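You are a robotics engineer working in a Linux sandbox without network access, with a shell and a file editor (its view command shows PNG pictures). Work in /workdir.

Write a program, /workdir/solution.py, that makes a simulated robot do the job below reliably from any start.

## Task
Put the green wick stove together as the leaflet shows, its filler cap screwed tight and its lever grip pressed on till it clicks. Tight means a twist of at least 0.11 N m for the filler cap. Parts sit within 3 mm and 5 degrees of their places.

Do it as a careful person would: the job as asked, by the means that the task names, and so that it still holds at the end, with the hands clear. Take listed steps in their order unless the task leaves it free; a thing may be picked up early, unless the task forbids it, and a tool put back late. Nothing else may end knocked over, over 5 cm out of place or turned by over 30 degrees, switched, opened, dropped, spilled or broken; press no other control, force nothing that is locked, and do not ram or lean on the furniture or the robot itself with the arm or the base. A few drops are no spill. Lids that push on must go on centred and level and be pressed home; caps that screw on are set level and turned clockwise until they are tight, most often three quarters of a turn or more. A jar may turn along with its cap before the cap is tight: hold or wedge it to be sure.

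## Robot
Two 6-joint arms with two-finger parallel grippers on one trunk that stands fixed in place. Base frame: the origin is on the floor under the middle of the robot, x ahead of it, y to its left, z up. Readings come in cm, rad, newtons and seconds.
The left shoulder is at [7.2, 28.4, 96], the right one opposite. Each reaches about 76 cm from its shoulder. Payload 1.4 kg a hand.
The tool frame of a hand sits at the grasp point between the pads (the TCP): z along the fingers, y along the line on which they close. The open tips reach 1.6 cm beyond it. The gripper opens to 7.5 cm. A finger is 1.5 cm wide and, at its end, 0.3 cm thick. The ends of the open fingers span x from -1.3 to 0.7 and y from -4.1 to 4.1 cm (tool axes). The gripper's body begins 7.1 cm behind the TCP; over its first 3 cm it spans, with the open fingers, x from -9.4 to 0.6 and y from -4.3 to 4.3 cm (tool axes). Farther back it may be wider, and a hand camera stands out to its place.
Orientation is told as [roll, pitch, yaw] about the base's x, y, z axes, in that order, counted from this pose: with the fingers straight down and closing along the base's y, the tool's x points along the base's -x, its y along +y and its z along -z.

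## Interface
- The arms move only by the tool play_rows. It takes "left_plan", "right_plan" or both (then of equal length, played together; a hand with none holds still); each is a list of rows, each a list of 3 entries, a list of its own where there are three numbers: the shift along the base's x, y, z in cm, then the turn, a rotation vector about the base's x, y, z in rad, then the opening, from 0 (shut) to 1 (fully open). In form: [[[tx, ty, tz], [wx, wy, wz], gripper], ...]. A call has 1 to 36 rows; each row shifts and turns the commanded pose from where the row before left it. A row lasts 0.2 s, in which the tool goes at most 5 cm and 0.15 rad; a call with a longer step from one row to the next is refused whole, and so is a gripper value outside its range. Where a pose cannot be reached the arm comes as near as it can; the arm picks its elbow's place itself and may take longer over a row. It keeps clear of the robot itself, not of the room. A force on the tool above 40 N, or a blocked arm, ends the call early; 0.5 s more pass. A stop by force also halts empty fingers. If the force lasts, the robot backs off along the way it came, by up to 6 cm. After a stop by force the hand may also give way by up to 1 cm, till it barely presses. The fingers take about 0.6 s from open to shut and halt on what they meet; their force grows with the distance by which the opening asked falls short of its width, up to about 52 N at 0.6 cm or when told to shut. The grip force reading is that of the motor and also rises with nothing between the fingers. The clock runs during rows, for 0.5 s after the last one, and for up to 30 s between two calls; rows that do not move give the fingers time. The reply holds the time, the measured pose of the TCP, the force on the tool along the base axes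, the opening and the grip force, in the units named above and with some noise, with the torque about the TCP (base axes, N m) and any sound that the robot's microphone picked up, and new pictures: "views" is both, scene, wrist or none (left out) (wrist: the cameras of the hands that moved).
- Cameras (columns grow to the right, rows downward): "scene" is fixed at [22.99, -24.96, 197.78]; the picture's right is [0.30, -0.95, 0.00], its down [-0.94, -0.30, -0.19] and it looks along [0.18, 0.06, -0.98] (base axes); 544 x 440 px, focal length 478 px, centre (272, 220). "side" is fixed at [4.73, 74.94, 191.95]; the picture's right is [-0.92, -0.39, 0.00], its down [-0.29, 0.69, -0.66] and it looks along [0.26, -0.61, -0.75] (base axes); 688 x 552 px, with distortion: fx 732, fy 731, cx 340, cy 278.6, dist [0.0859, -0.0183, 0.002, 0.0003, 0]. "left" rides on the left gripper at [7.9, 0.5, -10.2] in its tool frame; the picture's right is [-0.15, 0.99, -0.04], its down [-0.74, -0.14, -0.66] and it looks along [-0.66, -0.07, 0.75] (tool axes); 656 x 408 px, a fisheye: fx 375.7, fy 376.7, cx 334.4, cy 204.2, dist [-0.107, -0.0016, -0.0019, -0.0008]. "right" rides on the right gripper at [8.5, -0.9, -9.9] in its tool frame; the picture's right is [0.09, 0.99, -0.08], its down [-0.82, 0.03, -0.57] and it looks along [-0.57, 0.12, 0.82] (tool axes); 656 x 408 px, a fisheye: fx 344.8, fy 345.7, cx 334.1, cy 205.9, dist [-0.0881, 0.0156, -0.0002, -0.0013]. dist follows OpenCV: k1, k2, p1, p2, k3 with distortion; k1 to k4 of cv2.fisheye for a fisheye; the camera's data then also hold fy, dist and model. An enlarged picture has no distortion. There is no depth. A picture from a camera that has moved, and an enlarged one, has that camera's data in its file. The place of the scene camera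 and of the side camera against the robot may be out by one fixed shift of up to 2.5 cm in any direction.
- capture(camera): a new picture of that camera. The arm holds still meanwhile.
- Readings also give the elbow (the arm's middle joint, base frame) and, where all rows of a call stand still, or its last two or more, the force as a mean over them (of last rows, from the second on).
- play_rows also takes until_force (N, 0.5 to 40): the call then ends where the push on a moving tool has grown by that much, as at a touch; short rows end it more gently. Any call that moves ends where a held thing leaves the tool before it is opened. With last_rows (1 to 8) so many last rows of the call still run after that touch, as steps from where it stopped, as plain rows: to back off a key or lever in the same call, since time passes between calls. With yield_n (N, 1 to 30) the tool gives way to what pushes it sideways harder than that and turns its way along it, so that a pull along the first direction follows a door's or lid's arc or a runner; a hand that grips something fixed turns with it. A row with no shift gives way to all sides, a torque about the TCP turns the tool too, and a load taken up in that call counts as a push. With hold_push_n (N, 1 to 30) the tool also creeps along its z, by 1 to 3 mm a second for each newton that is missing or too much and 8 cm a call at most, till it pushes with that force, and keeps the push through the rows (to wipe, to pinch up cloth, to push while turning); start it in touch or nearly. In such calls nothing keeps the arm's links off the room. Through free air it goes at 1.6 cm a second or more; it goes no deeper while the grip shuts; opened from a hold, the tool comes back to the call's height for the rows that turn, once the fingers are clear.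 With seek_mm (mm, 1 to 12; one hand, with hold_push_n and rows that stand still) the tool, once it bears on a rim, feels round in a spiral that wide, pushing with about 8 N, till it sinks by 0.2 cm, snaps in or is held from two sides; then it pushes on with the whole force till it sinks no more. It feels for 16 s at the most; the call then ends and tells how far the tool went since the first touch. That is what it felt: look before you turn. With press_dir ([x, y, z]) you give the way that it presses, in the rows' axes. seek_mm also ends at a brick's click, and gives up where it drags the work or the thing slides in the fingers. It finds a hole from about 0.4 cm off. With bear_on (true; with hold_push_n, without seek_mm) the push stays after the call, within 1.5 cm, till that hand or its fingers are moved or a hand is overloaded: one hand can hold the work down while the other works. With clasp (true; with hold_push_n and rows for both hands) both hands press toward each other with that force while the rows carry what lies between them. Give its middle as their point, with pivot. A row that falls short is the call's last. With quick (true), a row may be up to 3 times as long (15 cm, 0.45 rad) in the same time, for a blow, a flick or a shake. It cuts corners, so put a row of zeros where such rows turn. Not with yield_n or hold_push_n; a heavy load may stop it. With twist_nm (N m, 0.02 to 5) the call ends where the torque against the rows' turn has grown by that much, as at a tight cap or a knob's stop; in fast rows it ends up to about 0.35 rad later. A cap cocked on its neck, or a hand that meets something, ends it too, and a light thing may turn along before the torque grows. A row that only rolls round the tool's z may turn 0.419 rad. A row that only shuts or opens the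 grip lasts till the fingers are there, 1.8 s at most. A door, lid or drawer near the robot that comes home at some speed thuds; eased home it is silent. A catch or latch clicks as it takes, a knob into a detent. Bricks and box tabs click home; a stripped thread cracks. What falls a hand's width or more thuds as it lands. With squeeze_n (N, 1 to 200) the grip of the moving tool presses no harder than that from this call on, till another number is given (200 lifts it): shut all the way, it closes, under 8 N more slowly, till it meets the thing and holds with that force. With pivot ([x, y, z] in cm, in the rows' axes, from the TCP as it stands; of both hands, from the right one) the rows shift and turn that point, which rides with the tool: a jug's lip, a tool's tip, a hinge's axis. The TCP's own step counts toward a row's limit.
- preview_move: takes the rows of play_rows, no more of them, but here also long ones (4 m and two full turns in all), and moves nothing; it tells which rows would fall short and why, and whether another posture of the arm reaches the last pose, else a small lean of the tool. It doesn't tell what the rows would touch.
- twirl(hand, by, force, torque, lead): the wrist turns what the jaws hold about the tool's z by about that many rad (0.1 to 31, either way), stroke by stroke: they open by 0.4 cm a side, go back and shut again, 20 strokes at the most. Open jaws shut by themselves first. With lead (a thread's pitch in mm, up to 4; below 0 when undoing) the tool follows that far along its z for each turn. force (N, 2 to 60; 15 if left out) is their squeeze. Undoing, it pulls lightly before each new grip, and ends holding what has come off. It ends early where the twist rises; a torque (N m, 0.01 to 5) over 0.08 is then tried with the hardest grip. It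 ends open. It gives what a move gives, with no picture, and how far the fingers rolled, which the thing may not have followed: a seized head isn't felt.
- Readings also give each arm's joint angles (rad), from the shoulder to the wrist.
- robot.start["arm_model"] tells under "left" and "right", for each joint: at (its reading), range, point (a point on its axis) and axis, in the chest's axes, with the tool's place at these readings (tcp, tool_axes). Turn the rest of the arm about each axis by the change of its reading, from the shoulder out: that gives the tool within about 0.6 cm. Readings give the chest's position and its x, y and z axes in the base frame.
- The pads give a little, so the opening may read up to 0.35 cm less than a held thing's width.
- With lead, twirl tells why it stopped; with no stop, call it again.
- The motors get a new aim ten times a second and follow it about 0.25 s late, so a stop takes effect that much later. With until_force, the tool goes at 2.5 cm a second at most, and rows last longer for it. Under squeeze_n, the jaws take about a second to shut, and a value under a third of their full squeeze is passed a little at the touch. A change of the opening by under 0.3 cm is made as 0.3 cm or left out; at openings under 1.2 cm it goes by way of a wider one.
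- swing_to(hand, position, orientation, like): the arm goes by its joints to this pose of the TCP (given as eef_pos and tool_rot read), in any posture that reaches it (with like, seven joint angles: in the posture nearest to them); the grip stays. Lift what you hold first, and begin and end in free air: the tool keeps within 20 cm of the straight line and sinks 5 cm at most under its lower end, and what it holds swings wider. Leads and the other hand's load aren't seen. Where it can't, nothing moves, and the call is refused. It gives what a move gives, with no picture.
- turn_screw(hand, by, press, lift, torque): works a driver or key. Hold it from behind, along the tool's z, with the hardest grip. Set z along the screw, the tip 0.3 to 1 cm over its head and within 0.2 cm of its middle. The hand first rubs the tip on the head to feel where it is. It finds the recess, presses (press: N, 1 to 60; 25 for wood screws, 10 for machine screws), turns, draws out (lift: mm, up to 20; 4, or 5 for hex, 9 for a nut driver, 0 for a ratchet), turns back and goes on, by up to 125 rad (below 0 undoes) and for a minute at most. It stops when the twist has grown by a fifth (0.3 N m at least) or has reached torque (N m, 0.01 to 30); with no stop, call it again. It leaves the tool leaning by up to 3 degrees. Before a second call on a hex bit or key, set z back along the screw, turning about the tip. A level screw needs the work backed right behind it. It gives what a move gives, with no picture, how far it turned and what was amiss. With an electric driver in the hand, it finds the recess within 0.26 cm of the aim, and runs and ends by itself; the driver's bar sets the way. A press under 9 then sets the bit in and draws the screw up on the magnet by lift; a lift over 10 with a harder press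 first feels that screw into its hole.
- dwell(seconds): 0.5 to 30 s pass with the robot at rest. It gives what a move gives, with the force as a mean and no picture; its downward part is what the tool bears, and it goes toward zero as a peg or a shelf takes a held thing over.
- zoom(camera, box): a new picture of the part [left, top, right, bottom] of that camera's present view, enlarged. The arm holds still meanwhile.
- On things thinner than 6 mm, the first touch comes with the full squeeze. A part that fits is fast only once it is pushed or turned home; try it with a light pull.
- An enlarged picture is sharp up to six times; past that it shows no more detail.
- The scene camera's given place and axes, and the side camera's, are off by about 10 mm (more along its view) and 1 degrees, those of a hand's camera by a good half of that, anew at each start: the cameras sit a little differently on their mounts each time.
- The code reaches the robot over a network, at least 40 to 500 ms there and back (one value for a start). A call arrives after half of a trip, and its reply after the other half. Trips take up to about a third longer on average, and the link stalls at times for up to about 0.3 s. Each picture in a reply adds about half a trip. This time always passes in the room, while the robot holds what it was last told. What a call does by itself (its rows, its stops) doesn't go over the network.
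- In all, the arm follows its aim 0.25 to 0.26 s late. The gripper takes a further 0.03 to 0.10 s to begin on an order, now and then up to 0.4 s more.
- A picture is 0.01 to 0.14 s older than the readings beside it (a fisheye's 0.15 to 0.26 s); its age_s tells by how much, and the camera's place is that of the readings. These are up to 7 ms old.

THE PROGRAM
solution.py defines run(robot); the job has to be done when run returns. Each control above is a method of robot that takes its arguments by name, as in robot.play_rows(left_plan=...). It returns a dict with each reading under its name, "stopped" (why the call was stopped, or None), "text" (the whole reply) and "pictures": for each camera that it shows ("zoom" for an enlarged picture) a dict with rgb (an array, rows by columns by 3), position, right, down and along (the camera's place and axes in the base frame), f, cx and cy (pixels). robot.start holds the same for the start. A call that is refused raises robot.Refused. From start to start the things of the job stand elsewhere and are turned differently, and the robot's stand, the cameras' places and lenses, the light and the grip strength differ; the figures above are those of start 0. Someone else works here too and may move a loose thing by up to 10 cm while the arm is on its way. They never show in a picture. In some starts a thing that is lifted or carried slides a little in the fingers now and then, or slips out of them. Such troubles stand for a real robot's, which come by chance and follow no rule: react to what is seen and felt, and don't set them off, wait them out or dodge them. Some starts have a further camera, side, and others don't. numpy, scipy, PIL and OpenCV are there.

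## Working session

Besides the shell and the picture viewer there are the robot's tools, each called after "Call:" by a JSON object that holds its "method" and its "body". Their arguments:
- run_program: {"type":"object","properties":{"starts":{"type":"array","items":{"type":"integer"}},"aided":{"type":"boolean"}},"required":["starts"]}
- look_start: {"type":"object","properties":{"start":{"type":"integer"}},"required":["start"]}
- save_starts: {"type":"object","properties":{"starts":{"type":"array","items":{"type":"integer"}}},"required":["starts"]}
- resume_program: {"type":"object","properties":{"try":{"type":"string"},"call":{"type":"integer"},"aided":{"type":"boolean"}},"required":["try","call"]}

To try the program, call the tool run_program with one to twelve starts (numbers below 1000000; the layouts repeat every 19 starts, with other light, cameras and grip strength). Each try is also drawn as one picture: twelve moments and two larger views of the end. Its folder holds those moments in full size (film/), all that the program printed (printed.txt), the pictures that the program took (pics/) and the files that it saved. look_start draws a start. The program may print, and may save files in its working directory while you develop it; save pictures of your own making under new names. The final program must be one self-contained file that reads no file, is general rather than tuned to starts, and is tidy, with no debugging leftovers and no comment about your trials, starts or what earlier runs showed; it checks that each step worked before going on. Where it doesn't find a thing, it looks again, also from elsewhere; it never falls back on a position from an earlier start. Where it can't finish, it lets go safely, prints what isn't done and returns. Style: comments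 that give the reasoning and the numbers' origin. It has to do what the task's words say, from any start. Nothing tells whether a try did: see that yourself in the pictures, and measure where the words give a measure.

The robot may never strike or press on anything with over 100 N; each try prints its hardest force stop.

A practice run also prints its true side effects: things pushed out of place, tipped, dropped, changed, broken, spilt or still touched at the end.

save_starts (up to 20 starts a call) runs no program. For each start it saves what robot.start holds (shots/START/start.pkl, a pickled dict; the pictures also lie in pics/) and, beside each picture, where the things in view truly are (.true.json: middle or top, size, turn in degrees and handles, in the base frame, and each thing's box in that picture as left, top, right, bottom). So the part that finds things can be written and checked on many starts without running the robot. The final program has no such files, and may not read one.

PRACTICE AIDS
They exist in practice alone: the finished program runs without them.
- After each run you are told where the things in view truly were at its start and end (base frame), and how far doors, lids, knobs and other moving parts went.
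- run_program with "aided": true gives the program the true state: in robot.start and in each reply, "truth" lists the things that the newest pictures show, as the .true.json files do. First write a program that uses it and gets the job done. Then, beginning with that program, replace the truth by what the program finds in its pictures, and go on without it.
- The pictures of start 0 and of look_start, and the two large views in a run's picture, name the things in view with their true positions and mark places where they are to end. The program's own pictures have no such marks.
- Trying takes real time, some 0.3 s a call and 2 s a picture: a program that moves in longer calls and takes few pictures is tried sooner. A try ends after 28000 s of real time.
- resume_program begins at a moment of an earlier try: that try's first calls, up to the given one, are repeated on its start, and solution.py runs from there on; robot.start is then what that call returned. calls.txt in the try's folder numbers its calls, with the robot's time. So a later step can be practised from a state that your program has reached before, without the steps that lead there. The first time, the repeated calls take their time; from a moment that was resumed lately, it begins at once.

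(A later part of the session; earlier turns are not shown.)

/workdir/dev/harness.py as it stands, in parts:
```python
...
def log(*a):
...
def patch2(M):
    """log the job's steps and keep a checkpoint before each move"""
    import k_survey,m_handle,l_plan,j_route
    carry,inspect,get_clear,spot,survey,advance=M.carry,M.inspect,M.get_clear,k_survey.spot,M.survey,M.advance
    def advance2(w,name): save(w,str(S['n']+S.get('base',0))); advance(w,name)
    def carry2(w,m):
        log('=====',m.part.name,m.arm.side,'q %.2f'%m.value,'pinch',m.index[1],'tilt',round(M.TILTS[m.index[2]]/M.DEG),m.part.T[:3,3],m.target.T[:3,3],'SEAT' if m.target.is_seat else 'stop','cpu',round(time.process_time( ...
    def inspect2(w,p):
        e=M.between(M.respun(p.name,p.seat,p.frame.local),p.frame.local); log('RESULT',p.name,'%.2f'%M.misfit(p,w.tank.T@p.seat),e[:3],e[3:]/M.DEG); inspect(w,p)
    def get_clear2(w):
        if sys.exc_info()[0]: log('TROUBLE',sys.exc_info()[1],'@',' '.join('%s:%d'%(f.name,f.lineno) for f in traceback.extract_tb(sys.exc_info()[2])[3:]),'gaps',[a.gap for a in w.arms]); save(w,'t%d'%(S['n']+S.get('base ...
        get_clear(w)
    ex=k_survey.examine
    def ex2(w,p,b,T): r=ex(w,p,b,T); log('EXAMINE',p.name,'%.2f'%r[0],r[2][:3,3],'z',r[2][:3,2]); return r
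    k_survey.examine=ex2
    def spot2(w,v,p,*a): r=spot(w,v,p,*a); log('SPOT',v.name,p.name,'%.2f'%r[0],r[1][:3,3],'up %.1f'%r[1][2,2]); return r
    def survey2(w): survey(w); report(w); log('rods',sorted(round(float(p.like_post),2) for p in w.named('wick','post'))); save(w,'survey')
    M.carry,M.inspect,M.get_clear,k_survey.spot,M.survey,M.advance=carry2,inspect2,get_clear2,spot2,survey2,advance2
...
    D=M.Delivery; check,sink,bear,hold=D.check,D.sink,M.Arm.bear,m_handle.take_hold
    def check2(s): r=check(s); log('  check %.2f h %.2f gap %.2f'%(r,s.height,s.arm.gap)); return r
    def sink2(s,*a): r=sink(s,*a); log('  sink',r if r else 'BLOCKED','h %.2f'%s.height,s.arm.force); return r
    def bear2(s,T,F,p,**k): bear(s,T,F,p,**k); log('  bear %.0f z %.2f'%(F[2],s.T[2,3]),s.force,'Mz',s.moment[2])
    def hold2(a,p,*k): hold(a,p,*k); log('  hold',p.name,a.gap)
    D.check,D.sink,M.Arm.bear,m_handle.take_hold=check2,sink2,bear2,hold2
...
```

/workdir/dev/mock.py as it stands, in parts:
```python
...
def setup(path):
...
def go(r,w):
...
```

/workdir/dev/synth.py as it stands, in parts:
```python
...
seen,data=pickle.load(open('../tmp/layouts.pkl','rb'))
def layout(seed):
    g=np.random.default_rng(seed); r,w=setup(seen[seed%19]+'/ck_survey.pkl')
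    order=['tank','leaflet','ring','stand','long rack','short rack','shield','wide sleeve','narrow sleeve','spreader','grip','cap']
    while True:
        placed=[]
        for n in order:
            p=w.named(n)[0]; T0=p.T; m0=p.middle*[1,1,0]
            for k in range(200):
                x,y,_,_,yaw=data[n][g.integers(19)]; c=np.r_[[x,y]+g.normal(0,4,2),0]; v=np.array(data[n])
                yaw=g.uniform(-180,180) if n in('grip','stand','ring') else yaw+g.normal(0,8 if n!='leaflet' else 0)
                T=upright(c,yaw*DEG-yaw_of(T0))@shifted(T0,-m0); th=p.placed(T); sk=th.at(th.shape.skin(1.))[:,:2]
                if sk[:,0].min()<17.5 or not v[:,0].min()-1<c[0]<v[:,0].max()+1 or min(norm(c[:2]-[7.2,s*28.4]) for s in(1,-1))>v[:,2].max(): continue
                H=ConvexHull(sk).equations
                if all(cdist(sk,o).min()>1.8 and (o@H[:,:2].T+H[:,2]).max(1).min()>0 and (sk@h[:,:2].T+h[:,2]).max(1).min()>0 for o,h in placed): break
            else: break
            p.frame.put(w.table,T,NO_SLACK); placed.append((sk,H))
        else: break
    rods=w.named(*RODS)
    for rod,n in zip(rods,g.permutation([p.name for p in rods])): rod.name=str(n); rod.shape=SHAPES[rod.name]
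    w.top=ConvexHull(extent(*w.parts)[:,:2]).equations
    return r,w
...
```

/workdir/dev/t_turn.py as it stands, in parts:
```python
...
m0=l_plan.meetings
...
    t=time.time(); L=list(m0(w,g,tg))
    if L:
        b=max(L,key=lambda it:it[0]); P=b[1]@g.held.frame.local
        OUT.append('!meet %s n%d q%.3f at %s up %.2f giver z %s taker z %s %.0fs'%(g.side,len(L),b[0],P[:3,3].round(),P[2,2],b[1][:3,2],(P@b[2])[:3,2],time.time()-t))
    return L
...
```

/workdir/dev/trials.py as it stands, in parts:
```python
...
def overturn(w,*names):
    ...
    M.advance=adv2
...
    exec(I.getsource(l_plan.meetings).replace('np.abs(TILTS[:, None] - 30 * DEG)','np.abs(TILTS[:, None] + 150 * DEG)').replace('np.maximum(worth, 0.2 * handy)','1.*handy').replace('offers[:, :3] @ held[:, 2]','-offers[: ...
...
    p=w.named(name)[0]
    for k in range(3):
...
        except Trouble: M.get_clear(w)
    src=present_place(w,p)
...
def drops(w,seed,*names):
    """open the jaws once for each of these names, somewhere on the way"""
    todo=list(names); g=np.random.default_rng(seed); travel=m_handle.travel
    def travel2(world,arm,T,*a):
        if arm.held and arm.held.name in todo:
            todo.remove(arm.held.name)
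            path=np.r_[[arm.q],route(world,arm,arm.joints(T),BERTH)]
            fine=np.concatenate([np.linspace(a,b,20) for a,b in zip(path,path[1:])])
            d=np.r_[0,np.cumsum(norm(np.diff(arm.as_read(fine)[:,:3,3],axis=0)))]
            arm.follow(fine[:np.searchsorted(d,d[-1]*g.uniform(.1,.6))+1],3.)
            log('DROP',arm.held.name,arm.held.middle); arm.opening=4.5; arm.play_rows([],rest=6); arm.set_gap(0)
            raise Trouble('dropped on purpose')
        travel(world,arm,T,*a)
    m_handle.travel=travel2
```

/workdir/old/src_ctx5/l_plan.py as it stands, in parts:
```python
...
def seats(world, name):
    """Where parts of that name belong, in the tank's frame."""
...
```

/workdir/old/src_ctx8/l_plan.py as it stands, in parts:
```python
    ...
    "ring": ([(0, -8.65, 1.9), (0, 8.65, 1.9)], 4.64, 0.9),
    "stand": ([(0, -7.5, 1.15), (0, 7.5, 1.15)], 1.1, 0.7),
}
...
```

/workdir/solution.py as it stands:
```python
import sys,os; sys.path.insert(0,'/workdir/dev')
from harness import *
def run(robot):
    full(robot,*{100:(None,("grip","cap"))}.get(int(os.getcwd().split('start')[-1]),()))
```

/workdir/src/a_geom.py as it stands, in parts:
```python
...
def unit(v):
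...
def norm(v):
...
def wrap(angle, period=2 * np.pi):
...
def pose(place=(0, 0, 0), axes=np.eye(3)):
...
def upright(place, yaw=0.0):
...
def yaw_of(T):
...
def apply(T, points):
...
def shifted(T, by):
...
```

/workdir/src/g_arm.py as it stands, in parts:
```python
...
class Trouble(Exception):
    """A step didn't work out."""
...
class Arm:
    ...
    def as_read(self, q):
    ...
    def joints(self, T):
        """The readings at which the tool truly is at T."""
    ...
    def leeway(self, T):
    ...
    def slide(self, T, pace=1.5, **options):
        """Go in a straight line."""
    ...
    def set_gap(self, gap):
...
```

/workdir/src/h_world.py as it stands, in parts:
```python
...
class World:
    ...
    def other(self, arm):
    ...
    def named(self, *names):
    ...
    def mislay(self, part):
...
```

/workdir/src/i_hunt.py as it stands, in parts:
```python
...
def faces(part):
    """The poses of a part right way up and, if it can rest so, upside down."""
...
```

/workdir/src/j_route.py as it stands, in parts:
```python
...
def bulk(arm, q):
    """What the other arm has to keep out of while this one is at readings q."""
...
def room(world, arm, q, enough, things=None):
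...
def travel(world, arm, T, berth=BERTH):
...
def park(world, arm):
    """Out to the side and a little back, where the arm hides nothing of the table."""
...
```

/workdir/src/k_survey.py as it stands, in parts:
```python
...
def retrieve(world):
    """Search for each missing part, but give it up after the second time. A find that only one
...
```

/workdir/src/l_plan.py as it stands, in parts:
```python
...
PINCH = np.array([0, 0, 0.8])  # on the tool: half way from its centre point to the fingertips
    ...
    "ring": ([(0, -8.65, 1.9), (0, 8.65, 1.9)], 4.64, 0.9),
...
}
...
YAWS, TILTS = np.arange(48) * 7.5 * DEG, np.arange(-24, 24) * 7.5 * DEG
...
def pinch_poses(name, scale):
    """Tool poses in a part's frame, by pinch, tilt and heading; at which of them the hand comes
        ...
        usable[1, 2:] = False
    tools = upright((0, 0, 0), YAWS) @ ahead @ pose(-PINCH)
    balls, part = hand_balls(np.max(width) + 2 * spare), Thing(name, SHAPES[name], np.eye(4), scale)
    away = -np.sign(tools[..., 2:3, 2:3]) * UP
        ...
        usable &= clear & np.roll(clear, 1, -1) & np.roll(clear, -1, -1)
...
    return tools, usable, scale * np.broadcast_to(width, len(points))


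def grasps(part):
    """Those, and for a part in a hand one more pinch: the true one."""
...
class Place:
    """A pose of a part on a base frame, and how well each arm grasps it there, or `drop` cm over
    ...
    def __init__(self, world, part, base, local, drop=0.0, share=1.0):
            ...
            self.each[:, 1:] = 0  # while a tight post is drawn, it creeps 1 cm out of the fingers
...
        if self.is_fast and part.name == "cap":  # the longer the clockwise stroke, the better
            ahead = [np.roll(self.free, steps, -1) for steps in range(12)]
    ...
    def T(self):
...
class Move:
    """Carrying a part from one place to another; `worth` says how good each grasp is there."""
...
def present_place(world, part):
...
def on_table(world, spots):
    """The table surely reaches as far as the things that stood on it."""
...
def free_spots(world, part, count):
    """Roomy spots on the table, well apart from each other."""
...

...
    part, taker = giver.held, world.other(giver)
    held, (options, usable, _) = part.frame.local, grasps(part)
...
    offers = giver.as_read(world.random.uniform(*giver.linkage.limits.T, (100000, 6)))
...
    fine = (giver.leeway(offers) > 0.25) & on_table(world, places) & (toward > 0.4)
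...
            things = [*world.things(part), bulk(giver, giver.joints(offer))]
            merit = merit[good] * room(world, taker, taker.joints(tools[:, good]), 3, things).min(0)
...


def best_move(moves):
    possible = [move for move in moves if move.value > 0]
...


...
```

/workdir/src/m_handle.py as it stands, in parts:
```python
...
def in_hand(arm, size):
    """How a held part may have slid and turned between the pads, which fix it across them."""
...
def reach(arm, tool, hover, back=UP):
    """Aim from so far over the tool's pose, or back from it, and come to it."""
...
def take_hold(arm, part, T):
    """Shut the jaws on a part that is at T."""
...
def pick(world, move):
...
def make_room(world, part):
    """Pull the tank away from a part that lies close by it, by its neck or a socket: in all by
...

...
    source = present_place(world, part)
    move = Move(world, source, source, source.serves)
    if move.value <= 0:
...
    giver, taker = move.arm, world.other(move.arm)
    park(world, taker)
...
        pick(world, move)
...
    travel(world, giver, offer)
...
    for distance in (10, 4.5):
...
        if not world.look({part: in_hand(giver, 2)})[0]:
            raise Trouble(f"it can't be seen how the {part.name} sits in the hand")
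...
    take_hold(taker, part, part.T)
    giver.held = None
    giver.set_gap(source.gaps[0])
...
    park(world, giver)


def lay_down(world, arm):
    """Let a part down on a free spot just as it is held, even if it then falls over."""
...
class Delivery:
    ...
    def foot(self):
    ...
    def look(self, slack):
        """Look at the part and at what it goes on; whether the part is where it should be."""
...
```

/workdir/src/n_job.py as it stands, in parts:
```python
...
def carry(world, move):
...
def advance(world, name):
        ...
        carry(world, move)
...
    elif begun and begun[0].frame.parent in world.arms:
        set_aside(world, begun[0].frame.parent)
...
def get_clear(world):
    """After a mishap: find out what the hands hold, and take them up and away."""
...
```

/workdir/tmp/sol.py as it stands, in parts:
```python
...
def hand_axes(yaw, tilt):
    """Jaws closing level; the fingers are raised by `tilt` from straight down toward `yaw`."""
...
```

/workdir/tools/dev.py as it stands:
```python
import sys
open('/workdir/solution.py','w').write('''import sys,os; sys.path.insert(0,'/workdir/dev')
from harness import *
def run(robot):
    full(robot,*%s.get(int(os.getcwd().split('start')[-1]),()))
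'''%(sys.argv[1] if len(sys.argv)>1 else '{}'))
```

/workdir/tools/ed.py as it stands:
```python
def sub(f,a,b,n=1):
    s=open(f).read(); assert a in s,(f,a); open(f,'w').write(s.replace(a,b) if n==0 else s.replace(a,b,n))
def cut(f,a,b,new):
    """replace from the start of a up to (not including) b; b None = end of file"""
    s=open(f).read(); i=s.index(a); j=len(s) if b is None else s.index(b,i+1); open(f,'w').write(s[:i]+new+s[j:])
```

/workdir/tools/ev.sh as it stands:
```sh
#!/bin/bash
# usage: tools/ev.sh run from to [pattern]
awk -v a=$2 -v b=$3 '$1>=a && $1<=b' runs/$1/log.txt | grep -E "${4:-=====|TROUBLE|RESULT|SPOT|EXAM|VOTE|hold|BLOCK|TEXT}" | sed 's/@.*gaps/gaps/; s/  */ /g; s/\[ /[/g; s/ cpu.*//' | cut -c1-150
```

```bash
cd /workdir; python - <<'E'
import sys; sys.path.insert(0,'tools')
from ed import *
f='src/l_plan.py'
cut(f,'def meetings(','def best_move(','''def meetings(world, giver, target):
    """Ways of handing a part on toward a target: their merit, the pose over the table at which
    this hand holds it out, best low down and top up, and the other hand's grasp from its top."""
    part, taker = giver.held, world.other(giver)
    held, (options, usable, _) = part.frame.local, grasps(part)
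    worth = np.tile(target.serves[world.arms.index(taker)], SYMMETRY[part.name])
    handy = np.abs(TILTS[:, None] - 30 * DEG) < 10 * DEG  # these serve at most stopovers
    worth = (usable * np.maximum(worth, 0.2 * handy))[:2]  # the two pinches of the band
    options, worth = options[:2][worth > 0], worth[worth > 0]
    offers = giver.as_read(world.random.uniform(*giver.linkage.limits.T, (100000, 6)))
    places, tops = apply(offers, held[:3, 3]), offers[:, :3] @ held[:, 2]
    toward = np.sum(tops * unit(taker.linkage.foot[:3, 3] + 30 * UP - places), 1)
    fine = (giver.leeway(offers) > 0.25) & on_table(world, places) & (toward > 0.4)
    for offer, top in zip(offers[fine][:400], tops[fine]):
        tools = shifted(offer @ held @ options, np.multiply.outer([0, 5, 10], top)[:, None])
        merit = worth * np.minimum(taker.leeway(tools).min(0) / 0.15 - 1, 1)
        good = world.random.permutation(np.flatnonzero(merit > 0))[:40]
        if len(good) and room(world, giver, giver.joints(offer), 5) > 4:
            things = [*world.things(part), bulk(giver, giver.joints(offer))]
            merit = merit[good] * room(world, taker, taker.joints(tools[:, good]), 3, things).min(0)
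            merit *= (2 + top[2]) / (offer[2, 3] - world.level + 30)
            yield merit.max(), offer, options[good[merit.argmax()]]


''')
sub(f,'''    "stand": ([(0, -7.5, 1.15), (0, 7.5, 1.15)], 1.1, 0.7),''','''    "stand": ([(0, -7.5, 1.15), (0, 7.5, 1.15), (-7, 0, 1.9)], (1.1, 1.1, 0.56), 0.7),''')
sub(f,'''    tools = upright((0, 0, 0), YAWS) @ ahead @ pose(-PINCH)
''','''    tools = upright((0, 0, 0), YAWS) @ ahead @ pose(-PINCH)
''')
sub(f,'''    return tools, usable, scale * np.broadcast_to(width, len(points))
''','''    if name == "stand":  # its third pinch is at a fin
        usable[2] &= (np.abs(wrap(YAWS - 45 * DEG, 90 * DEG)) < DEG) & (np.cos(TILTS) > 0)[:, None]
    return tools, usable, scale * np.broadcast_to(width, len(points))
''')
sub(f,'''        if self.is_fast and part.name == "cap":''','''        if part.name == "stand":
            self.each[:, 2] *= 0.3  # a fin is nearer, but the stand's weight twists it in the jaws
        if self.is_fast and part.name == "cap":''')
f='src/m_handle.py'
cut(f,'def is_overturned(','def lay_down','''def hand_over(world, part, seat):
    """Pass a ring or stand to the other hand in the air. That is for when the table has no spot
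    to change the grasp at, or when it lies upside down: a finger through it can't turn it over."""
    source = present_place(world, part)
    move = Move(world, source, source, source.serves)
    if move.value <= 0:
        return make_room(world, part)
    giver, taker = move.arm, world.other(move.arm)
    park(world, taker)
    if not giver.held:
        pick(world, move)
    ways = meetings(world, giver, Place(world, part, world.tank.frame, seat))
    merit, offer, grasp = max(ways, key=lambda way: way[0], default=(0, None, None))
    if merit <= 0:
        raise Trouble(f"the {part.name} can't be handed over")
    travel(world, giver, offer)
    taker.opening, taker.width = source.gaps[0], grasps(part)[2][0]
    for distance in (10, 4.5):
        travel(world, taker, part.T @ shifted(grasp, distance * UP))
        if not world.look({part: in_hand(giver, 2)})[0]:
            raise Trouble(f"it can't be seen how the {part.name} sits in the hand")
    reach(taker, part.T @ grasp, 2.8, part.T[:3, 2])
    take_hold(taker, part, part.T)
    giver.held = None
    giver.set_gap(source.gaps[0])
    away = -np.sign(giver.T[:, 2] @ part.T[:, 2]) * part.T[:3, 2]
    giver.slide(shifted(giver.T, 3 * away))
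    taker.slide(shifted(taker.T, -3 * away))
    park(world, giver)


''')
f='src/n_job.py'
sub(f,'''    elif is_overturned(loose[0]):
        turn_over(world, loose[0])
''','''    elif name in HOOPS:
        hand_over(world, loose[0], free[0])
''')
f='dev/harness.py'
cut(f,'    to=M.turn_over','    D=M.Delivery; check','''    to=M.hand_over
    def to2(w,p,s): log('===== HAND OVER',p.name,p.T[:3,3]); to(w,p,s); log('HANDED',p.name,p.T[:3,3],p.T[:3,2])
    M.hand_over=to2
''')
f='dev/trials.py'
cut(f,'def flip(','def drops','''def flip(w,name):
    """lay it upside down (by a reversed hand-over) and forget it"""
    import inspect as I,l_plan
    N=dict(vars(m_handle))
    exec(I.getsource(l_plan.meetings).replace('np.abs(TILTS[:, None] - 30 * DEG)','np.abs(TILTS[:, None] + 150 * DEG)').replace('np.maximum(worth, 0.2 * handy)','1.*handy').replace('offers[:, :3] @ held[:, 2]','-offers[:, :3] @ held[:, 2]'),N)
    exec(I.getsource(m_handle.hand_over).replace('distance * UP','-distance * UP').replace('2.8, part.T','2.8, -part.T'),N)
    p=w.named(name)[0]
    for k in range(3):
        try: N['hand_over'](w,p,seats(name,w.scale)[0]); break
        except Trouble: M.get_clear(w)
    src=present_place(w,p)
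    stops=[Place(w,p,w.table,inv(w.table.T)@upright(s,y)@faces(p)[1]) for s in free_spots(w,p,20) for y in(0,.4,.8,1.2)]
    m=best_move(Move(w,src,s,s.serves) for s in stops)
    if not m: return log('NO SPOT')
    M.carry(w,m)
    log('LAID',p.name,p.T[:3,3],p.T[:3,2]); FORGET(w,p); M.get_clear(w); retrieve(w)
def FORGET(w,p): p.frame.put(w.table,shifted(p.T@faces(p)[1],[3,4,0]),NO_SLACK); w.mislay(p)
def fins(w):
    """only the fin pinch for the stand"""
    import l_plan; pp=l_plan.pinch_poses
    def pp2(n,s):
        t,u,wd=pp(n,s); u=u.copy()
        if n=='stand' and w.mishaps<2: u[:2]=False
        return t,u,wd
    l_plan.pinch_poses=pp2
''')
f='dev/t_turn.py'
sub(f,'def m1(w,g):','def m1(w,g,tg):'); sub(f,'list(m0(w,g))','list(m0(w,g,tg))'); sub(f,"q%.2f at","q%.3f at")
E
cd dev; cat > x.py <<'E'
from mock import *
import trials,l_plan
print(pinch_poses('stand',.96)[1][2].sum(1))
trials.retrieve=ret; adv=M.advance; trials.FORGET=lambda w,p:0
M.STEPS=("narrow sleeve","wide sleeve","shield","post","ring","stand")
for d in sys.argv[1:]:
    r,w=setup(d+'/ck_survey.pkl'); M.advance=adv
    trials.overturn(w,'ring','stand')
    print(d,go(r,w))
E
python x.py ../runs/034_start82 ../runs/034_start86 ../runs/034_start78; python t_turn.py ../runs/034_start7[56];  python synth.py 19,93,103
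```

```text
[0 0 0 0 0 0 0 0 0 0 0 0 0 0 0 0 0 0 0 0 0 0 0 0 0 0 0 0 0 0 0 0 0 0 0 0 0 0 0 0 0 0 0 0 0 0 0 0]
../runs/034_start82 17s 1861rows shi:r/0.58 rin:r>/1.02 sta:l>/1.02
../runs/034_start86 31s 1568rows sta:r>/1.01
../runs/034_start78 39s 1831rows rin:r>/1.06 sta:l>/1.01
75 18s 584rows
   !meet left n325 q0.109 at [ 58. -18. 107.] up 0.14 giver z [-0.18 -0.97  0.14] taker z [ 0.71  0.64 -0.28] 7s
   !meet right n137 q0.065 at [ 41.  -2. 112.] up -0.10 giver z [0.55 0.83 0.08] taker z [ 0.89 -0.46  0.  ] 3s
76 15s 582rows
   !meet right n182 q0.102 at [ 39.  16. 110.] up 0.18 giver z [-0.31  0.93  0.18] taker z [ 0.89 -0.44 -0.11] 4s
   !meet left n212 q0.058 at [ 41. -13. 117.] up 0.18 giver z [-0.15 -0.97  0.18] taker z [ 0.78  0.16 -0.6 ] 3s
The grip has clicked at 3 N.
The cap is tight at 0.40 N m.
19 41s 2320rows gri:r>/0.65 wic:r/0.55 !stand: no hand can get the stand to a place! !Stopped: the stand can't be put in. Not done: stand.!
The grip has clicked at 3 N.
The cap is tight at 0.40 N m.
93 52s 2237rows spr:l>/0.71 !stand: no hand can get the stand to a place! !Stopped: the stand can't be put in. Not done: stand.!
The grip has clicked at 3 N.
The cap is tight at 0.40 N m.
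103 40s 2310rows wic:r/0.59 shi:r/0.56 !stand: no hand can get the stand to a place! !Stopped: the stand can't be put in. Not done: stand.!
```

```bash
cd /workdir; python - <<'E'
import sys; sys.path.insert(0,'tools')
from ed import *
f='src/l_plan.py'
sub(f,"usable[2] &= (np.abs(wrap(YAWS - 45 * DEG, 90 * DEG)) < DEG) & (np.cos(TILTS) > 0)[:, None]","usable[2] = np.outer(np.cos(TILTS) > 0.3, np.abs(wrap(YAWS - 45 * DEG, 90 * DEG)) < DEG)")
E
cd dev; python synth.py 19,93,103 | grep -v "^The"
```

```text
19 48s 2320rows gri:r>/0.65 wic:r/0.55 !stand: no hand can get the stand to a place! !Stopped: the stand can't be put in. Not done: stand.!
93 57s 2237rows spr:l>/0.71 !stand: no hand can get the stand to a place! !Stopped: the stand can't be put in. Not done: stand.!
103 43s 2310rows wic:r/0.59 shi:r/0.56 !stand: no hand can get the stand to a place! !Stopped: the stand can't be put in. Not done: stand.!
```

```bash
cd /workdir/dev; cat > x.py <<'E'
from synth import *
for s in (19,93,103):
    r,w=layout(s)
    for n in ("grip","cap","wick","narrow sleeve","spreader","wide sleeve","shield","post","ring"):
        for p,st in zip(w.named(n),seats(n,w.scale)): p.frame.put(w.tank.frame,w.tank.T@st,NO_SLACK); p.seat=st
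    p=w.named('stand')[0]; print(s,p.T[:3,3],yaw_of(p.T)/DEG,[norm((p.T-a.linkage.foot)[:2,3]).round() for a in w.arms],[(q.name,q.T[:2,3]) for q in w.on(w.table)])
    src=present_place(w,p); print(src.serves.max((2,3)))
    tools,usable,_=grasps(p)
    for a in w.arms:
      for pin in (0,1,2):
        T=p.T@tools[pin]; L=a.leeway(T)*usable[pin]; 
        if L.max()>0: print(a.side,pin,[(int(round(t/DEG)),round(float(l),2)) for t,l in zip(TILTS,L.max(1)) if l>0 and 0<=t<1.2])
print(np.array(data['stand']).round())
E
python x.py
```

```text
19 [ 71.88 -52.38  74.41] -20.916688519721845 [np.float64(105.0), np.float64(70.0)] [('tank', array([ 54.62, -10.48])), ('stand', array([ 71.88, -52.38])), ('leaflet', array([77.  , -0.99])), ('long rack', array([30.17, 22.93])), ('short rack', array([ 30.17, -69.75]))]
[[0. 0. 0.]
 [0. 0. 0.]]
right 0 [(52, 0.3), (60, 0.42), (68, 0.15)]
right 1 [(52, 0.22), (60, 0.34)]
right 2 [(52, 0.16), (60, 0.41), (68, 0.56)]
93 [ 58.64 -73.27  73.93] 156.69805110535242 [np.float64(116.0), np.float64(68.0)] [('tank', array([ 42.87, -21.66])), ('stand', array([ 58.64, -73.27])), ('leaflet', array([64.12, -8.06])), ('long rack', array([ 31.8 , -49.17])), ('short rack', array([ 46.38, -53.64]))]
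[[0. 0. 0.]
 [0. 0. 0.]]
right 0 [(45, 0.3), (52, 0.52), (60, 0.68)]
right 1 [(38, 0.04), (45, 0.42), (52, 0.68), (60, 0.8)]
right 2 [(38, 0.38), (45, 0.65), (52, 0.84), (60, 0.95), (68, 0.89)]
103 [ 69.48 -55.    74.03] 65.49780164392905 [np.float64(106.0), np.float64(68.0)] [('tank', array([57.62,  4.42])), ('stand', array([ 69.48, -55.  ])), ('leaflet', array([67.52, 17.08])), ('long rack', array([ 29.18, -54.3 ])), ('short rack', array([32.67, 26.32]))]
[[0. 0. 0.]
 [0. 0. 0.]]
right 0 [(52, 0.45), (60, 0.55)]
right 1 [(52, 0.3), (60, 0.4)]
right 2 [(45, 0.01), (52, 0.38), (60, 0.57), (68, 0.67)]
[[ 47.  12.  43.   2.  32.]
 [ 51. -57.  53.   5.  -8.]
 [ 41. -60.  47.   2.  65.]
 [ 60. -57.  60.  11.  70.]
 [ 72. -53.  69.   2.  28.]
 [ 57.  39.  51.   2.  16.]
 [ 60. -57.  60.   5.  -4.]
 [ 51. -68.  59.  11.  -1.]
 [ 56. -69.  64.   7.  65.]
 [ 55.  19.  49.   5.  84.]
 [ 43.  15.  38.   3.  33.]
 [ 54. -62.  58.  13.  57.]
 [ 42.  14.  38.   8.  11.]
 [ 50.  27.  43.   8.  -1.]
 [ 49. -70.  59.   4.  -7.]
 [ 48. -67.  56.   3.  62.]
 [ 51.  41.  46.   4.  26.]
 [ 69. -48.  64.   5.  11.]
 [ 54. -65.  60.   6.  11.]]
```

```bash
cd /workdir; python - <<'E'
import sys; sys.path.insert(0,'tools')
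from ed import *
f='src/l_plan.py'
sub(f,"(-7, 0, 1.9)","(-9.3, 0, 1.95)")
sub(f,'''    if name == "stand":  # its third pinch is at a fin
''','''    if name == "stand":  # that goes along the fins only
''')
sub(f,'''    tools = upright((0, 0, 0), YAWS) @ ahead @ pose(-PINCH)
''','''    if name == "stand":  # its third one is at a fin, high enough for a little more tilt and reach
        ahead[2, :, 0, :3, :3] = hand_axes(0.0, TILTS + 3.5 * DEG)
    tools = upright((0, 0, 0), YAWS) @ ahead @ pose(-PINCH)
''')
E
cd dev; python x.py | head -18
```

```text
19 [ 71.88 -52.38  74.41] -20.916688519721845 [np.float64(105.0), np.float64(70.0)] [('tank', array([ 54.62, -10.48])), ('stand', array([ 71.88, -52.38])), ('leaflet', array([77.  , -0.99])), ('long rack', array([30.17, 22.93])), ('short rack', array([ 30.17, -69.75]))]
[[0.   0.   0.  ]
 [0.   0.   0.11]]
right 0 [(52, 0.3), (60, 0.42), (68, 0.15)]
right 1 [(52, 0.22), (60, 0.34)]
right 2 [(45, 0.19), (52, 0.43), (60, 0.59), (68, 0.57)]
93 [ 58.64 -73.27  73.93] 156.69805110535242 [np.float64(116.0), np.float64(68.0)] [('tank', array([ 42.87, -21.66])), ('stand', array([ 58.64, -73.27])), ('leaflet', array([64.12, -8.06])), ('long rack', array([ 31.8 , -49.17])), ('short rack', array([ 46.38, -53.64]))]
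[[0.   0.   0.  ]
 [0.   0.   0.27]]
right 0 [(45, 0.3), (52, 0.52), (60, 0.68)]
right 1 [(38, 0.04), (45, 0.42), (52, 0.68), (60, 0.8)]
right 2 [(30, 0.42), (38, 0.68), (45, 0.88), (52, 0.96), (60, 0.9), (68, 0.76)]
103 [ 69.48 -55.    74.03] 65.49780164392905 [np.float64(106.0), np.float64(68.0)] [('tank', array([57.62,  4.42])), ('stand', array([ 69.48, -55.  ])), ('leaflet', array([67.52, 17.08])), ('long rack', array([ 29.18, -54.3 ])), ('short rack', array([32.67, 26.32]))]
[[0.   0.   0.  ]
 [0.   0.   0.11]]
right 0 [(52, 0.45), (60, 0.55)]
right 1 [(52, 0.3), (60, 0.4)]
right 2 [(38, 0.07), (45, 0.4), (52, 0.59), (60, 0.69), (68, 0.6)]
```

```bash
cd /workdir; python tools/dev.py '{k:(None,("wide sleeve","shield","post","ring","stand"),t) for k,t in {40:("overturn","ring","stand"),44:("overturn","ring","stand"),43:("fins",),48:("drops",1,"post","ring","stand"),51:("drops",2,"post","ring","stand"),53:("drops",3,"post","ring","stand")}.items()}'; cat solution.py
```

```text
import sys,os; sys.path.insert(0,'/workdir/dev')
from harness import *
def run(robot):
    full(robot,*{k:(None,("wide sleeve","shield","post","ring","stand"),t) for k,t in {40:("overturn","ring","stand"),44:("overturn","ring","stand"),43:("fins",),48:("drops",1,"post","ring","stand"),51:("drops",2,"post","ring","stand"),53:("drops",3,"post","ring","stand")}.items()}.get(int(os.getcwd().split('start')[-1]),()))
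```

Call:
{"method": "run_program", "body": {"starts": [40,43,48,51]}}

```text
start 40: the program ran to its end; ended at 2540 s after 1156 calls; force stops 0; side effects: stove support on the floor; picture: runs/038_start40/film.png
truly, at the start (base frame, cm): stove tank middle [46.0, -19.1, 79.8], turned 162.0 degrees; stove wick middle [24.2, -55.9, 80.8], turned 20.0 degrees; stove wick middle [23.8, -59.5, 80.8], turned -120.0 degrees; stove wick middle [23.4, -63.1, 80.8], turned -145.0 degrees; stove wick middle [23.1, -66.7, 80.8], turned -8.0 degrees; stove wick middle [28.2, -56.4, 80.8], turned 13.0 degrees; stove wick middle [27.8, -59.9, 80.8], turned -138.0 degrees; stove wick middle [27.4, -63.5, 80.8], turned 151.0 degrees; stove wick middle [27.0, -67.1, 80.8], turned -31.0 degrees; narrow burner sleeve middle [38.1, 28.7, 78.7], turned -10.0 degrees; wide burner sleeve middle [29.6, -39.3, 79.2], turned -91.0 degrees; heat shield middle [49.9, -44.4, 79.7], turned -20.0 degrees; flame spreader middle [52.5, 25.5, 76.1], turned 109.0 degrees; stove post middle [29.6, 5.0, 82.5], turned -3.0 degrees; stove post middle [30.3, 0.5, 82.5], turned -24.0 degrees; stove post middle [30.9, -3.9, 82.5], turned 59.0 degrees
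truly, at the end (base frame, cm): stove tank middle [46.0, -19.1, 79.8], turned 162.0 degrees; stove wick middle [24.2, -55.9, 80.8], turned 20.0 degrees; stove wick middle [23.8, -59.5, 80.8], turned -120.0 degrees; stove wick middle [23.4, -63.1, 80.8], turned -145.0 degrees; stove wick middle [23.1, -66.7, 80.8], turned -8.0 degrees; stove wick middle [28.2, -56.4, 80.8], turned 13.0 degrees; stove wick middle [27.8, -59.9, 80.8], turned -138.0 degrees; stove wick middle [27.4, -63.5, 80.8], turned 151.0 degrees; stove wick middle [27.0, -67.1, 80.8], turned -31.0 degrees; narrow burner sleeve middle [38.1, 28.7, 78.7], turned -10.0 degrees; wide burner sleeve middle [44.5, -18.7, 88.7], turned -94.0 degrees; heat shield middle [44.5, -18.6, 89.2], turned -73.0 degrees; flame spreader middle [52.5, 25.5, 76.1], turned 109.0 degrees; stove post middle [53.8, -16.8, 87.4], turned -102.0 degrees; stove post middle [41.5, -27.6, 87.4], turned -79.0 degrees; stove post middle [38.3, -11.5, 87.4], turned 11.0 degrees
stand: stopped in row 3 (right hand): the held thing left the tool; the commanded pose is now the measured one
stand: the stand is nowhere to be seen
stand: the stand is nowhere to be seen
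stand: the stand is nowhere to be seen
stand: the stand is nowhere to be seen
stand: the stand is nowhere to be seen
stand: the stand is nowhere to be seen
stand: the stand is nowhere to be seen
Stopped: the stand can't be put in. Not done: stand.

start 43: the program ran to its end; ended at 716 s after 516 calls; force stops 0; side effects: none; picture: runs/038_start43/film.png
truly, at the start (base frame, cm): stove tank middle [53.8, 11.6, 78.3], turned -85.0 degrees; stove wick middle [45.0, -32.0, 79.2], turned 81.0 degrees; stove wick middle [44.1, -28.6, 79.2], turned 80.0 degrees; stove wick middle [43.3, -25.1, 79.2], turned -158.0 degrees; stove wick middle [42.4, -21.7, 79.2], turned 31.0 degrees; stove wick middle [41.2, -33.0, 79.2], turned 0.0 degrees; stove wick middle [40.3, -29.6, 79.2], turned 18.0 degrees; stove wick middle [39.4, -26.1, 79.2], turned -27.0 degrees; stove wick middle [38.5, -22.7, 79.2], turned -14.0 degrees; narrow burner sleeve middle [59.7, 51.8, 77.2], turned -49.0 degrees; wide burner sleeve middle [35.5, -10.8, 77.7], turned -118.0 degrees; heat shield middle [65.6, -11.4, 78.2], turned -94.0 degrees; flame spreader middle [42.5, 52.9, 74.6], turned 121.0 degrees; stove post middle [36.7, 28.4, 81.0], turned 110.0 degrees; stove post middle [37.5, 32.8, 81.0], turned 92.0 degrees; stove post middle [38.4, 37.2, 81.0], turned -143.0 degrees
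truly, at the end (base frame, cm): stove tank middle [53.8, 11.6, 78.3], turned -85.0 degrees; stove wick middle [45.0, -32.0, 79.2], turned 81.0 degrees; stove wick middle [44.1, -28.6, 79.2], turned 80.0 degrees; stove wick middle [43.3, -25.1, 79.2], turned -158.0 degrees; stove wick middle [42.4, -21.7, 79.2], turned 31.0 degrees; stove wick middle [41.2, -33.0, 79.2], turned 0.0 degrees; stove wick middle [40.3, -29.6, 79.2], turned 18.0 degrees; stove wick middle [39.4, -26.1, 79.2], turned -27.0 degrees; stove wick middle [38.5, -22.7, 79.2], turned -14.0 degrees; narrow burner sleeve middle [59.7, 51.8, 77.2], turned -49.0 degrees; wide burner sleeve middle [54.1, 9.9, 87.1], turned -116.0 degrees; heat shield middle [54.0, 10.0, 87.6], turned -27.0 degrees; flame spreader middle [42.5, 52.9, 74.6], turned 121.0 degrees; stove post middle [63.3, 10.8, 85.8], turned 25.0 degrees; stove post middle [50.0, 1.5, 85.8], turned 37.0 degrees; stove post middle [48.6, 17.7, 85.8], turned -122.0 degrees
post: the spreader isn't where it was
The stove is put together, with no part off by over 53% of the limits.

start 48: the program ran to its end; ended at 907 s after 711 calls; force stops 0; side effects: none; picture: runs/038_start48/film.png
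truly, at the start (base frame, cm): stove tank middle [41.8, -10.6, 78.8], turned -100.0 degrees; stove wick middle [29.9, -57.7, 79.8], turned -34.0 degrees; stove wick middle [29.5, -54.2, 79.8], turned 142.0 degrees; stove wick middle [29.2, -50.6, 79.8], turned 6.0 degrees; stove wick middle [28.9, -47.1, 79.8], turned -9.0 degrees; stove wick middle [26.0, -58.1, 79.8], turned -20.0 degrees; stove wick middle [25.6, -54.5, 79.8], turned -171.0 degrees; stove wick middle [25.3, -51.0, 79.8], turned 47.0 degrees; stove wick middle [24.9, -47.5, 79.8], turned 84.0 degrees; narrow burner sleeve middle [42.5, 30.9, 77.7], turned -77.0 degrees; wide burner sleeve middle [35.3, -33.3, 78.2], turned 26.0 degrees; heat shield middle [61.1, -33.1, 78.7], turned -168.0 degrees; flame spreader middle [23.4, -29.5, 75.2], turned 111.0 degrees; stove post middle [28.4, 6.6, 81.5], turned 107.0 degrees; stove post middle [27.6, 10.9, 81.5], turned -143.0 degrees; stove post middle [26.8, 15.3, 81.5], turned 144.0 degrees
truly, at the end (base frame, cm): stove tank middle [41.8, -10.6, 78.8], turned -100.0 degrees; stove wick middle [29.9, -57.7, 79.8], turned -34.0 degrees; stove wick middle [29.5, -54.2, 79.8], turned 142.0 degrees; stove wick middle [29.2, -50.6, 79.8], turned 6.0 degrees; stove wick middle [28.9, -47.1, 79.8], turned -9.0 degrees; stove wick middle [26.0, -58.1, 79.8], turned -20.0 degrees; stove wick middle [25.6, -54.5, 79.8], turned -171.0 degrees; stove wick middle [25.3, -51.0, 79.8], turned 47.0 degrees; stove wick middle [24.9, -47.5, 79.8], turned 84.0 degrees; narrow burner sleeve middle [42.5, 30.9, 77.7], turned -77.0 degrees; wide burner sleeve middle [41.5, -12.1, 87.6], turned -31.0 degrees; heat shield middle [41.5, -12.1, 88.1], turned -138.0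 degrees; flame spreader middle [23.4, -29.5, 75.2], turned 111.0 degrees; stove post middle [38.3, -3.3, 86.3], turned 29.0 degrees; stove post middle [50.7, -13.8, 86.3], turned 87.0 degrees; stove post middle [35.4, -19.2, 86.3], turned -7.0 degrees
post: dropped on purpose
ring: dropped on purpose
stand: dropped on purpose
The stove is put together, with no part off by over 17% of the limits.

start 51: the program ran to its end; ended at 3033 s after 1175 calls; force stops 0; side effects: none; picture: runs/038_start51/film.png
truly, at the start (base frame, cm): stove tank middle [40.8, -4.5, 79.2], turned -90.0 degrees; stove wick middle [27.0, 27.4, 80.2], turned -14.0 degrees; stove wick middle [26.3, 23.9, 80.2], turned -21.0 degrees; stove wick middle [25.5, 20.5, 80.2], turned -80.0 degrees; stove wick middle [24.7, 17.1, 80.2], turned -176.0 degrees; stove wick middle [30.9, 26.5, 80.2], turned -165.0 degrees; stove wick middle [30.1, 23.1, 80.2], turned -58.0 degrees; stove wick middle [29.3, 19.6, 80.2], turned 58.0 degrees; stove wick middle [28.5, 16.2, 80.2], turned -20.0 degrees; narrow burner sleeve middle [38.7, 47.0, 78.1], turned 117.0 degrees; wide burner sleeve middle [28.8, -27.0, 78.6], turned 98.0 degrees; heat shield middle [49.0, -25.5, 79.1], turned 24.0 degrees; flame spreader middle [30.2, 34.0, 75.6], turned -76.0 degrees; stove post middle [28.2, -39.6, 81.9], turned 87.0 degrees; stove post middle [30.4, -43.4, 81.9], turned -95.0 degrees; stove post middle [32.5, -47.3, 81.9], turned 116.0 degrees
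truly, at the end (base frame, cm): stove tank middle [40.8, -4.5, 79.2], turned -90.0 degrees; stove wick middle [27.0, 27.4, 80.2], turned -14.0 degrees; stove wick middle [26.3, 23.9, 80.2], turned -21.0 degrees; stove wick middle [25.5, 20.5, 80.2], turned -80.0 degrees; stove wick middle [24.7, 17.1, 80.2], turned -176.0 degrees; stove wick middle [30.9, 26.5, 80.2], turned -165.0 degrees; stove wick middle [30.1, 23.1, 80.2], turned -58.0 degrees; stove wick middle [29.3, 19.6, 80.2], turned 58.0 degrees; stove wick middle [28.5, 16.2, 80.2], turned -20.0 degrees; narrow burner sleeve middle [38.7, 47.0, 78.1], turned 117.0 degrees; wide burner sleeve middle [40.9, -6.1, 87.9], turned 69.0 degrees; heat shield middle [40.8, -6.1, 88.4], turned 73.0 degrees; flame spreader middle [30.2, 34.0, 75.6], turned -76.0 degrees; stove post middle [37.8, -35.1, 81.3], turned 88.0 degrees; stove post middle [50.1, -6.1, 86.7], turned -20.0 degrees; stove post middle [36.2, -14.1, 86.7], turned -155.0 degrees
post: dropped on purpose
post: no hand can get the post to a place
post: no hand can get the post to a place
post: the post is nowhere to be seen
post: no hand can get the post to a place
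post: the post is nowhere to be seen
post: the post is nowhere to be seen
post: the post is nowhere to be seen
post: the post is nowhere to be seen
Stopped: the post can't be put in. Not done: post, ring, stand.
```

```bash
cd /workdir; n=$(grep -n "===== .*ring\|hold ring" runs/038_start40/log.txt | head -1 | cut -d: -f2 | cut -d' ' -f1); tools/ev.sh 038_start40 $n 760 "=====|TROUBLE|RESULT|SPOT|EXAM|VOTE (ring|stand)|hold|BLOCK|TEXT|HANDED|LAID" | head -70
```

```text
467 hold ring 4.51
487 hold ring 4.6
492 ===== ring right q 1.02 pinch 2 tilt -180 [48.49 -1.16 101.43] [63.5 -46.5 77.47] stop
498 VOTE ring True [-0.01 -0.11 -0.1 ] [-1.68 -3.41 -0.01] [0.77, 0.73, 0.68, 0.67]
524 LAID ring [63.61 -46.43 77.52] [-0. -0. -1.]
540 SPOT scene ring 0.52 [63.68 -46.09 74.63] up 1.0
550 SPOT side ring 0.69 [63.61 -46.44 77.52] up -1.0
556 VOTE ring False [0.05 0.2 0. ] [-0. 0. 1.44] [0.15, 0.12, 0.58, 0.1]
556 EXAMINE ring 0.28 [63.62 -46.44 77.52] z [0. 0. -1.]
567 SPOT scene ring 0.00 [0. 0. 0.] up 1.0
576 SPOT side ring 0.00 [0. 0. 0.] up 1.0
581 SPOT right ring 0.63 [63.56 -46.55 77.52] up -1.0
586 VOTE ring False [0. 0. 0.] [0. 0. 0.] [0.1, 0.16, 0.44, 0.41]
586 EXAMINE ring 0.15 [63.61 -46.45 77.52] z [-0. 0. -1.]
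589 SPOT right ring 0.50 [61.94 -45.41 74.63] up 1.0
592 SPOT left ring 0.00 [0. 0. 0.] up 1.0
594 SPOT left ring 0.00 [0. 0. 0.] up 1.0
596 SPOT left ring 0.00 [0. 0. 0.] up 1.0
598 SPOT left ring 0.00 [0. 0. 0.] up 1.0
600 SPOT left ring 0.00 [0. 0. 0.] up 1.0
602 SPOT left ring 0.00 [0. 0. 0.] up 1.0
605 SPOT right ring 0.00 [0. 0. 0.] up 1.0
607 SPOT right ring 0.00 [0. 0. 0.] up 1.0
611 SPOT right ring 0.41 [60.34 -47.64 74.63] up 1.0
616 SPOT right ring 0.47 [63.73 -46.32 77.52] up -1.0
621 SPOT right ring 0.65 [63.55 -46.38 77.52] up -1.0
627 VOTE ring False [0. 0. 0.] [0. 0. 0.] [0.11, 0.09, 0.46, 0.41]
627 EXAMINE ring 0.16 [63.6 -46.45 77.52] z [-0. 0. -1.]
631 SPOT right ring 0.52 [61.76 -45.21 74.63] up 1.0
633 SPOT right ring 0.00 [0. 0. 0.] up 1.0
635 SPOT right ring 0.00 [0. 0. 0.] up 1.0
637 ===== HAND OVER ring [63.62 -46.44 77.52]
657 hold ring 4.58
666 VOTE ring True [0.32 -0.2 0.15] [1.96 1.34 1.66] [0.76, 0.81, 0.74, 0.77]
676 hold ring 4.49
680 HANDED ring [30.9 6.47 105.02] [0.3 0.95 0.08]
681 ===== ring left q 0.92 pinch 2 tilt -180 [30.9 6.47 105.02] [44.47 -19.32 93.07] SEAT
687 VOTE ring True [-0.1 0.23 -0.59] [-2.11 0.38 0.88] [0.86, 0.91, 0.82, 0.8]
713 RESULT ring 0.28 [0.01 -0.08 0.04] [-0.03 0.03 -0.24]
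730 hold stand 1.01
739 VOTE stand True [-0.02 0.3 0.27] [-0.79 -0.7 1.76] [0.8, 0.85, 0.82, 0.44]
744 VOTE stand False [0.05 -0.23 -0.02] [1.03 0.53 -1.43] [0.56, 0.54, 0.82, 0.46]
744 TROUBLE it can't be seen how the stand sits in the hand gaps [2.49, 1.01]
```

View /workdir/runs/038_start40/film.png

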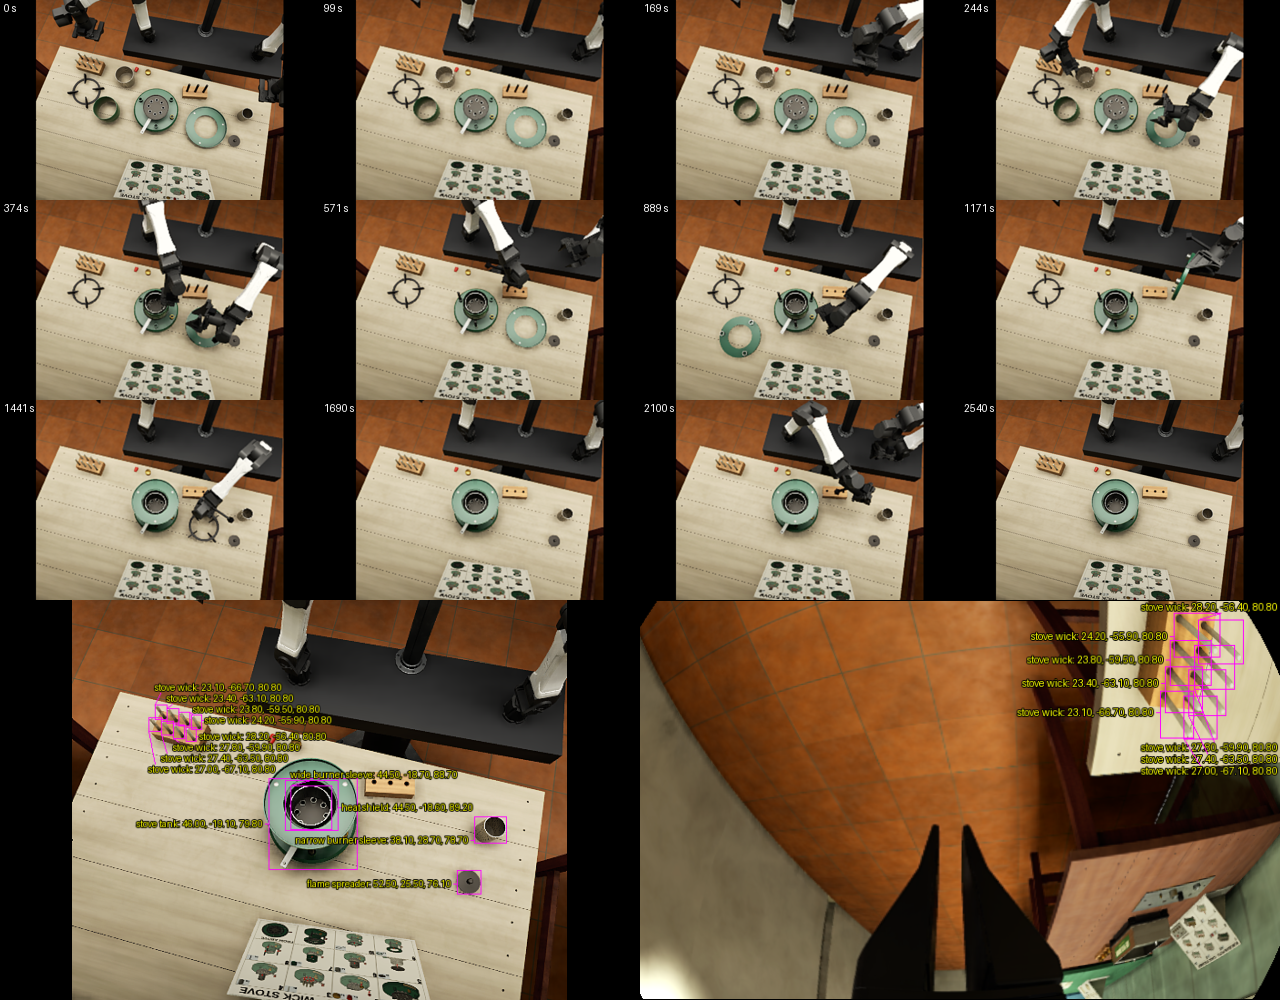

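```bash
cd /workdir; tools/ev.sh 038_start40 744 900 "=====|TROUBLE|RESULT|SPOT|EXAM|VOTE (ring|stand)|hold|BLOCK|TEXT|HANDED|LAID" | head -30; n=$(grep "held thing left" runs/038_start40/log.txt | head -1 | cut -d' ' -f1); tools/ev.sh 038_start40 $((n-14)) $n . | cut -c1-170; grep "TROUBLE stopped" runs/038_start40/log.txt | cut -c1-400
```

```text
744 VOTE stand False [0.05 -0.23 -0.02] [1.03 0.53 -1.43] [0.56, 0.54, 0.82, 0.46]
744 TROUBLE it can't be seen how the stand sits in the hand gaps [2.49, 1.01]
767 hold stand 0.95
771 ===== stand left q 0.99 pinch 3 tilt -180 [34.32 15.15 102.28] [48.5 7.5 77.41] stop
800 LAID stand [48.47 7.45 77.42] [-0. -0. -1.]
817 SPOT scene stand 0.84 [48.47 7.45 77.41] up -1.0
823 VOTE stand False [0. 0. 0.] [0. 0. 0.] [0.41, 0.49, 0.53, 0.45]
823 EXAMINE stand 0.89 [48.48 7.46 77.41] z [-0. -0. -1.]
824 ===== HAND OVER stand [48.48 7.46 77.41]
839 hold stand 1.01
859 hold stand 0.99
862 TEXT play_rows stopped in row 3 (right hand): the held thing left the tool; the commanded pose is now the measured one stopped in row 3 (right han
862 TROUBLE stopped in row 3 (right hand): the held thing left the tool; the commanded pose is now the measured one gaps [2.53, 0.0]
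869 TEXT play_rows None heard: thud, thud, thud
879 SPOT scene stand 0.00 [0. 0. 0.] up 1.0
888 SPOT side stand 0.00 [0. 0. 0.] up 1.0
897 SPOT scene stand 0.00 [0. 0. 0.] up 1.0
848 see#829 left stand True sup 0.81 n298 sh0.58 step [0.67 0.26 0.43] [0.5 -6. 3.22] sw -0.005 
848 see#830 right stand True sup 0.74 n403 sh0.59 step [-0.09 0.09 -0.08] [0.53 -0.18 -0.86] sw 0.004 
848 see#831 scene stand True sup 0.77 n372 sh0.61 step [-0.05 -0.05 -0.01] [-0.05 0.05 -0.01] sw -0.007 
848 see#832 side stand True sup 0.60 n517 sh0.66 step [-0. 0.01 -0.01] [-0.28 -0.02 0.3 ] sw -0.036 
853 see#833 left stand True sup 0.79 n294 sh0.58 step [0.02 -0.03 -0. ] [-0.03 0.01 0.27] sw -0.006 
853 see#834 right stand True sup 0.85 n246 sh0.50 step [0.02 -0.04 -0.04] [0.17 -0.01 0.16] sw 0.001 
853 see#835 scene stand True sup 0.80 n369 sh0.61 step [-0.03 0. -0.01] [0.08 -0.03 -0.05] sw -0.012 
853 see#836 side stand True sup 0.58 n516 sh0.66 step [-0. 0.01 -0.01] [-0.13 0.02 0.16] sw -0.035 
855 settle right 0.043 calls 2 F [0.1 -1.2 0.4] strain [0.1 0.18 -0.07]
858 settle right 0.039 calls 2 F [-0.6 0.1 0.8] strain [-0.13 -0.02 0.05]
859 hold stand 0.99
862 TEXT play_rows stopped in row 3 (right hand): the held thing left the tool; the commanded pose is now the measured one stopped in row 3 (right han
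862 TROUBLE stopped in row 3 (right hand): the held thing left the tool; the commanded pose is now the measured one gaps [2.53, 0.0]
862 CHECKPOINT t862 sim 1483.1 real 2026
862 TROUBLE stopped in row 3 (right hand): the held thing left the tool; the commanded pose is now the measured one @ advance:67 to2:90 hand_over:220 slide:155 follow:150 play_rows:138 gaps [2.53, 0.0]
```

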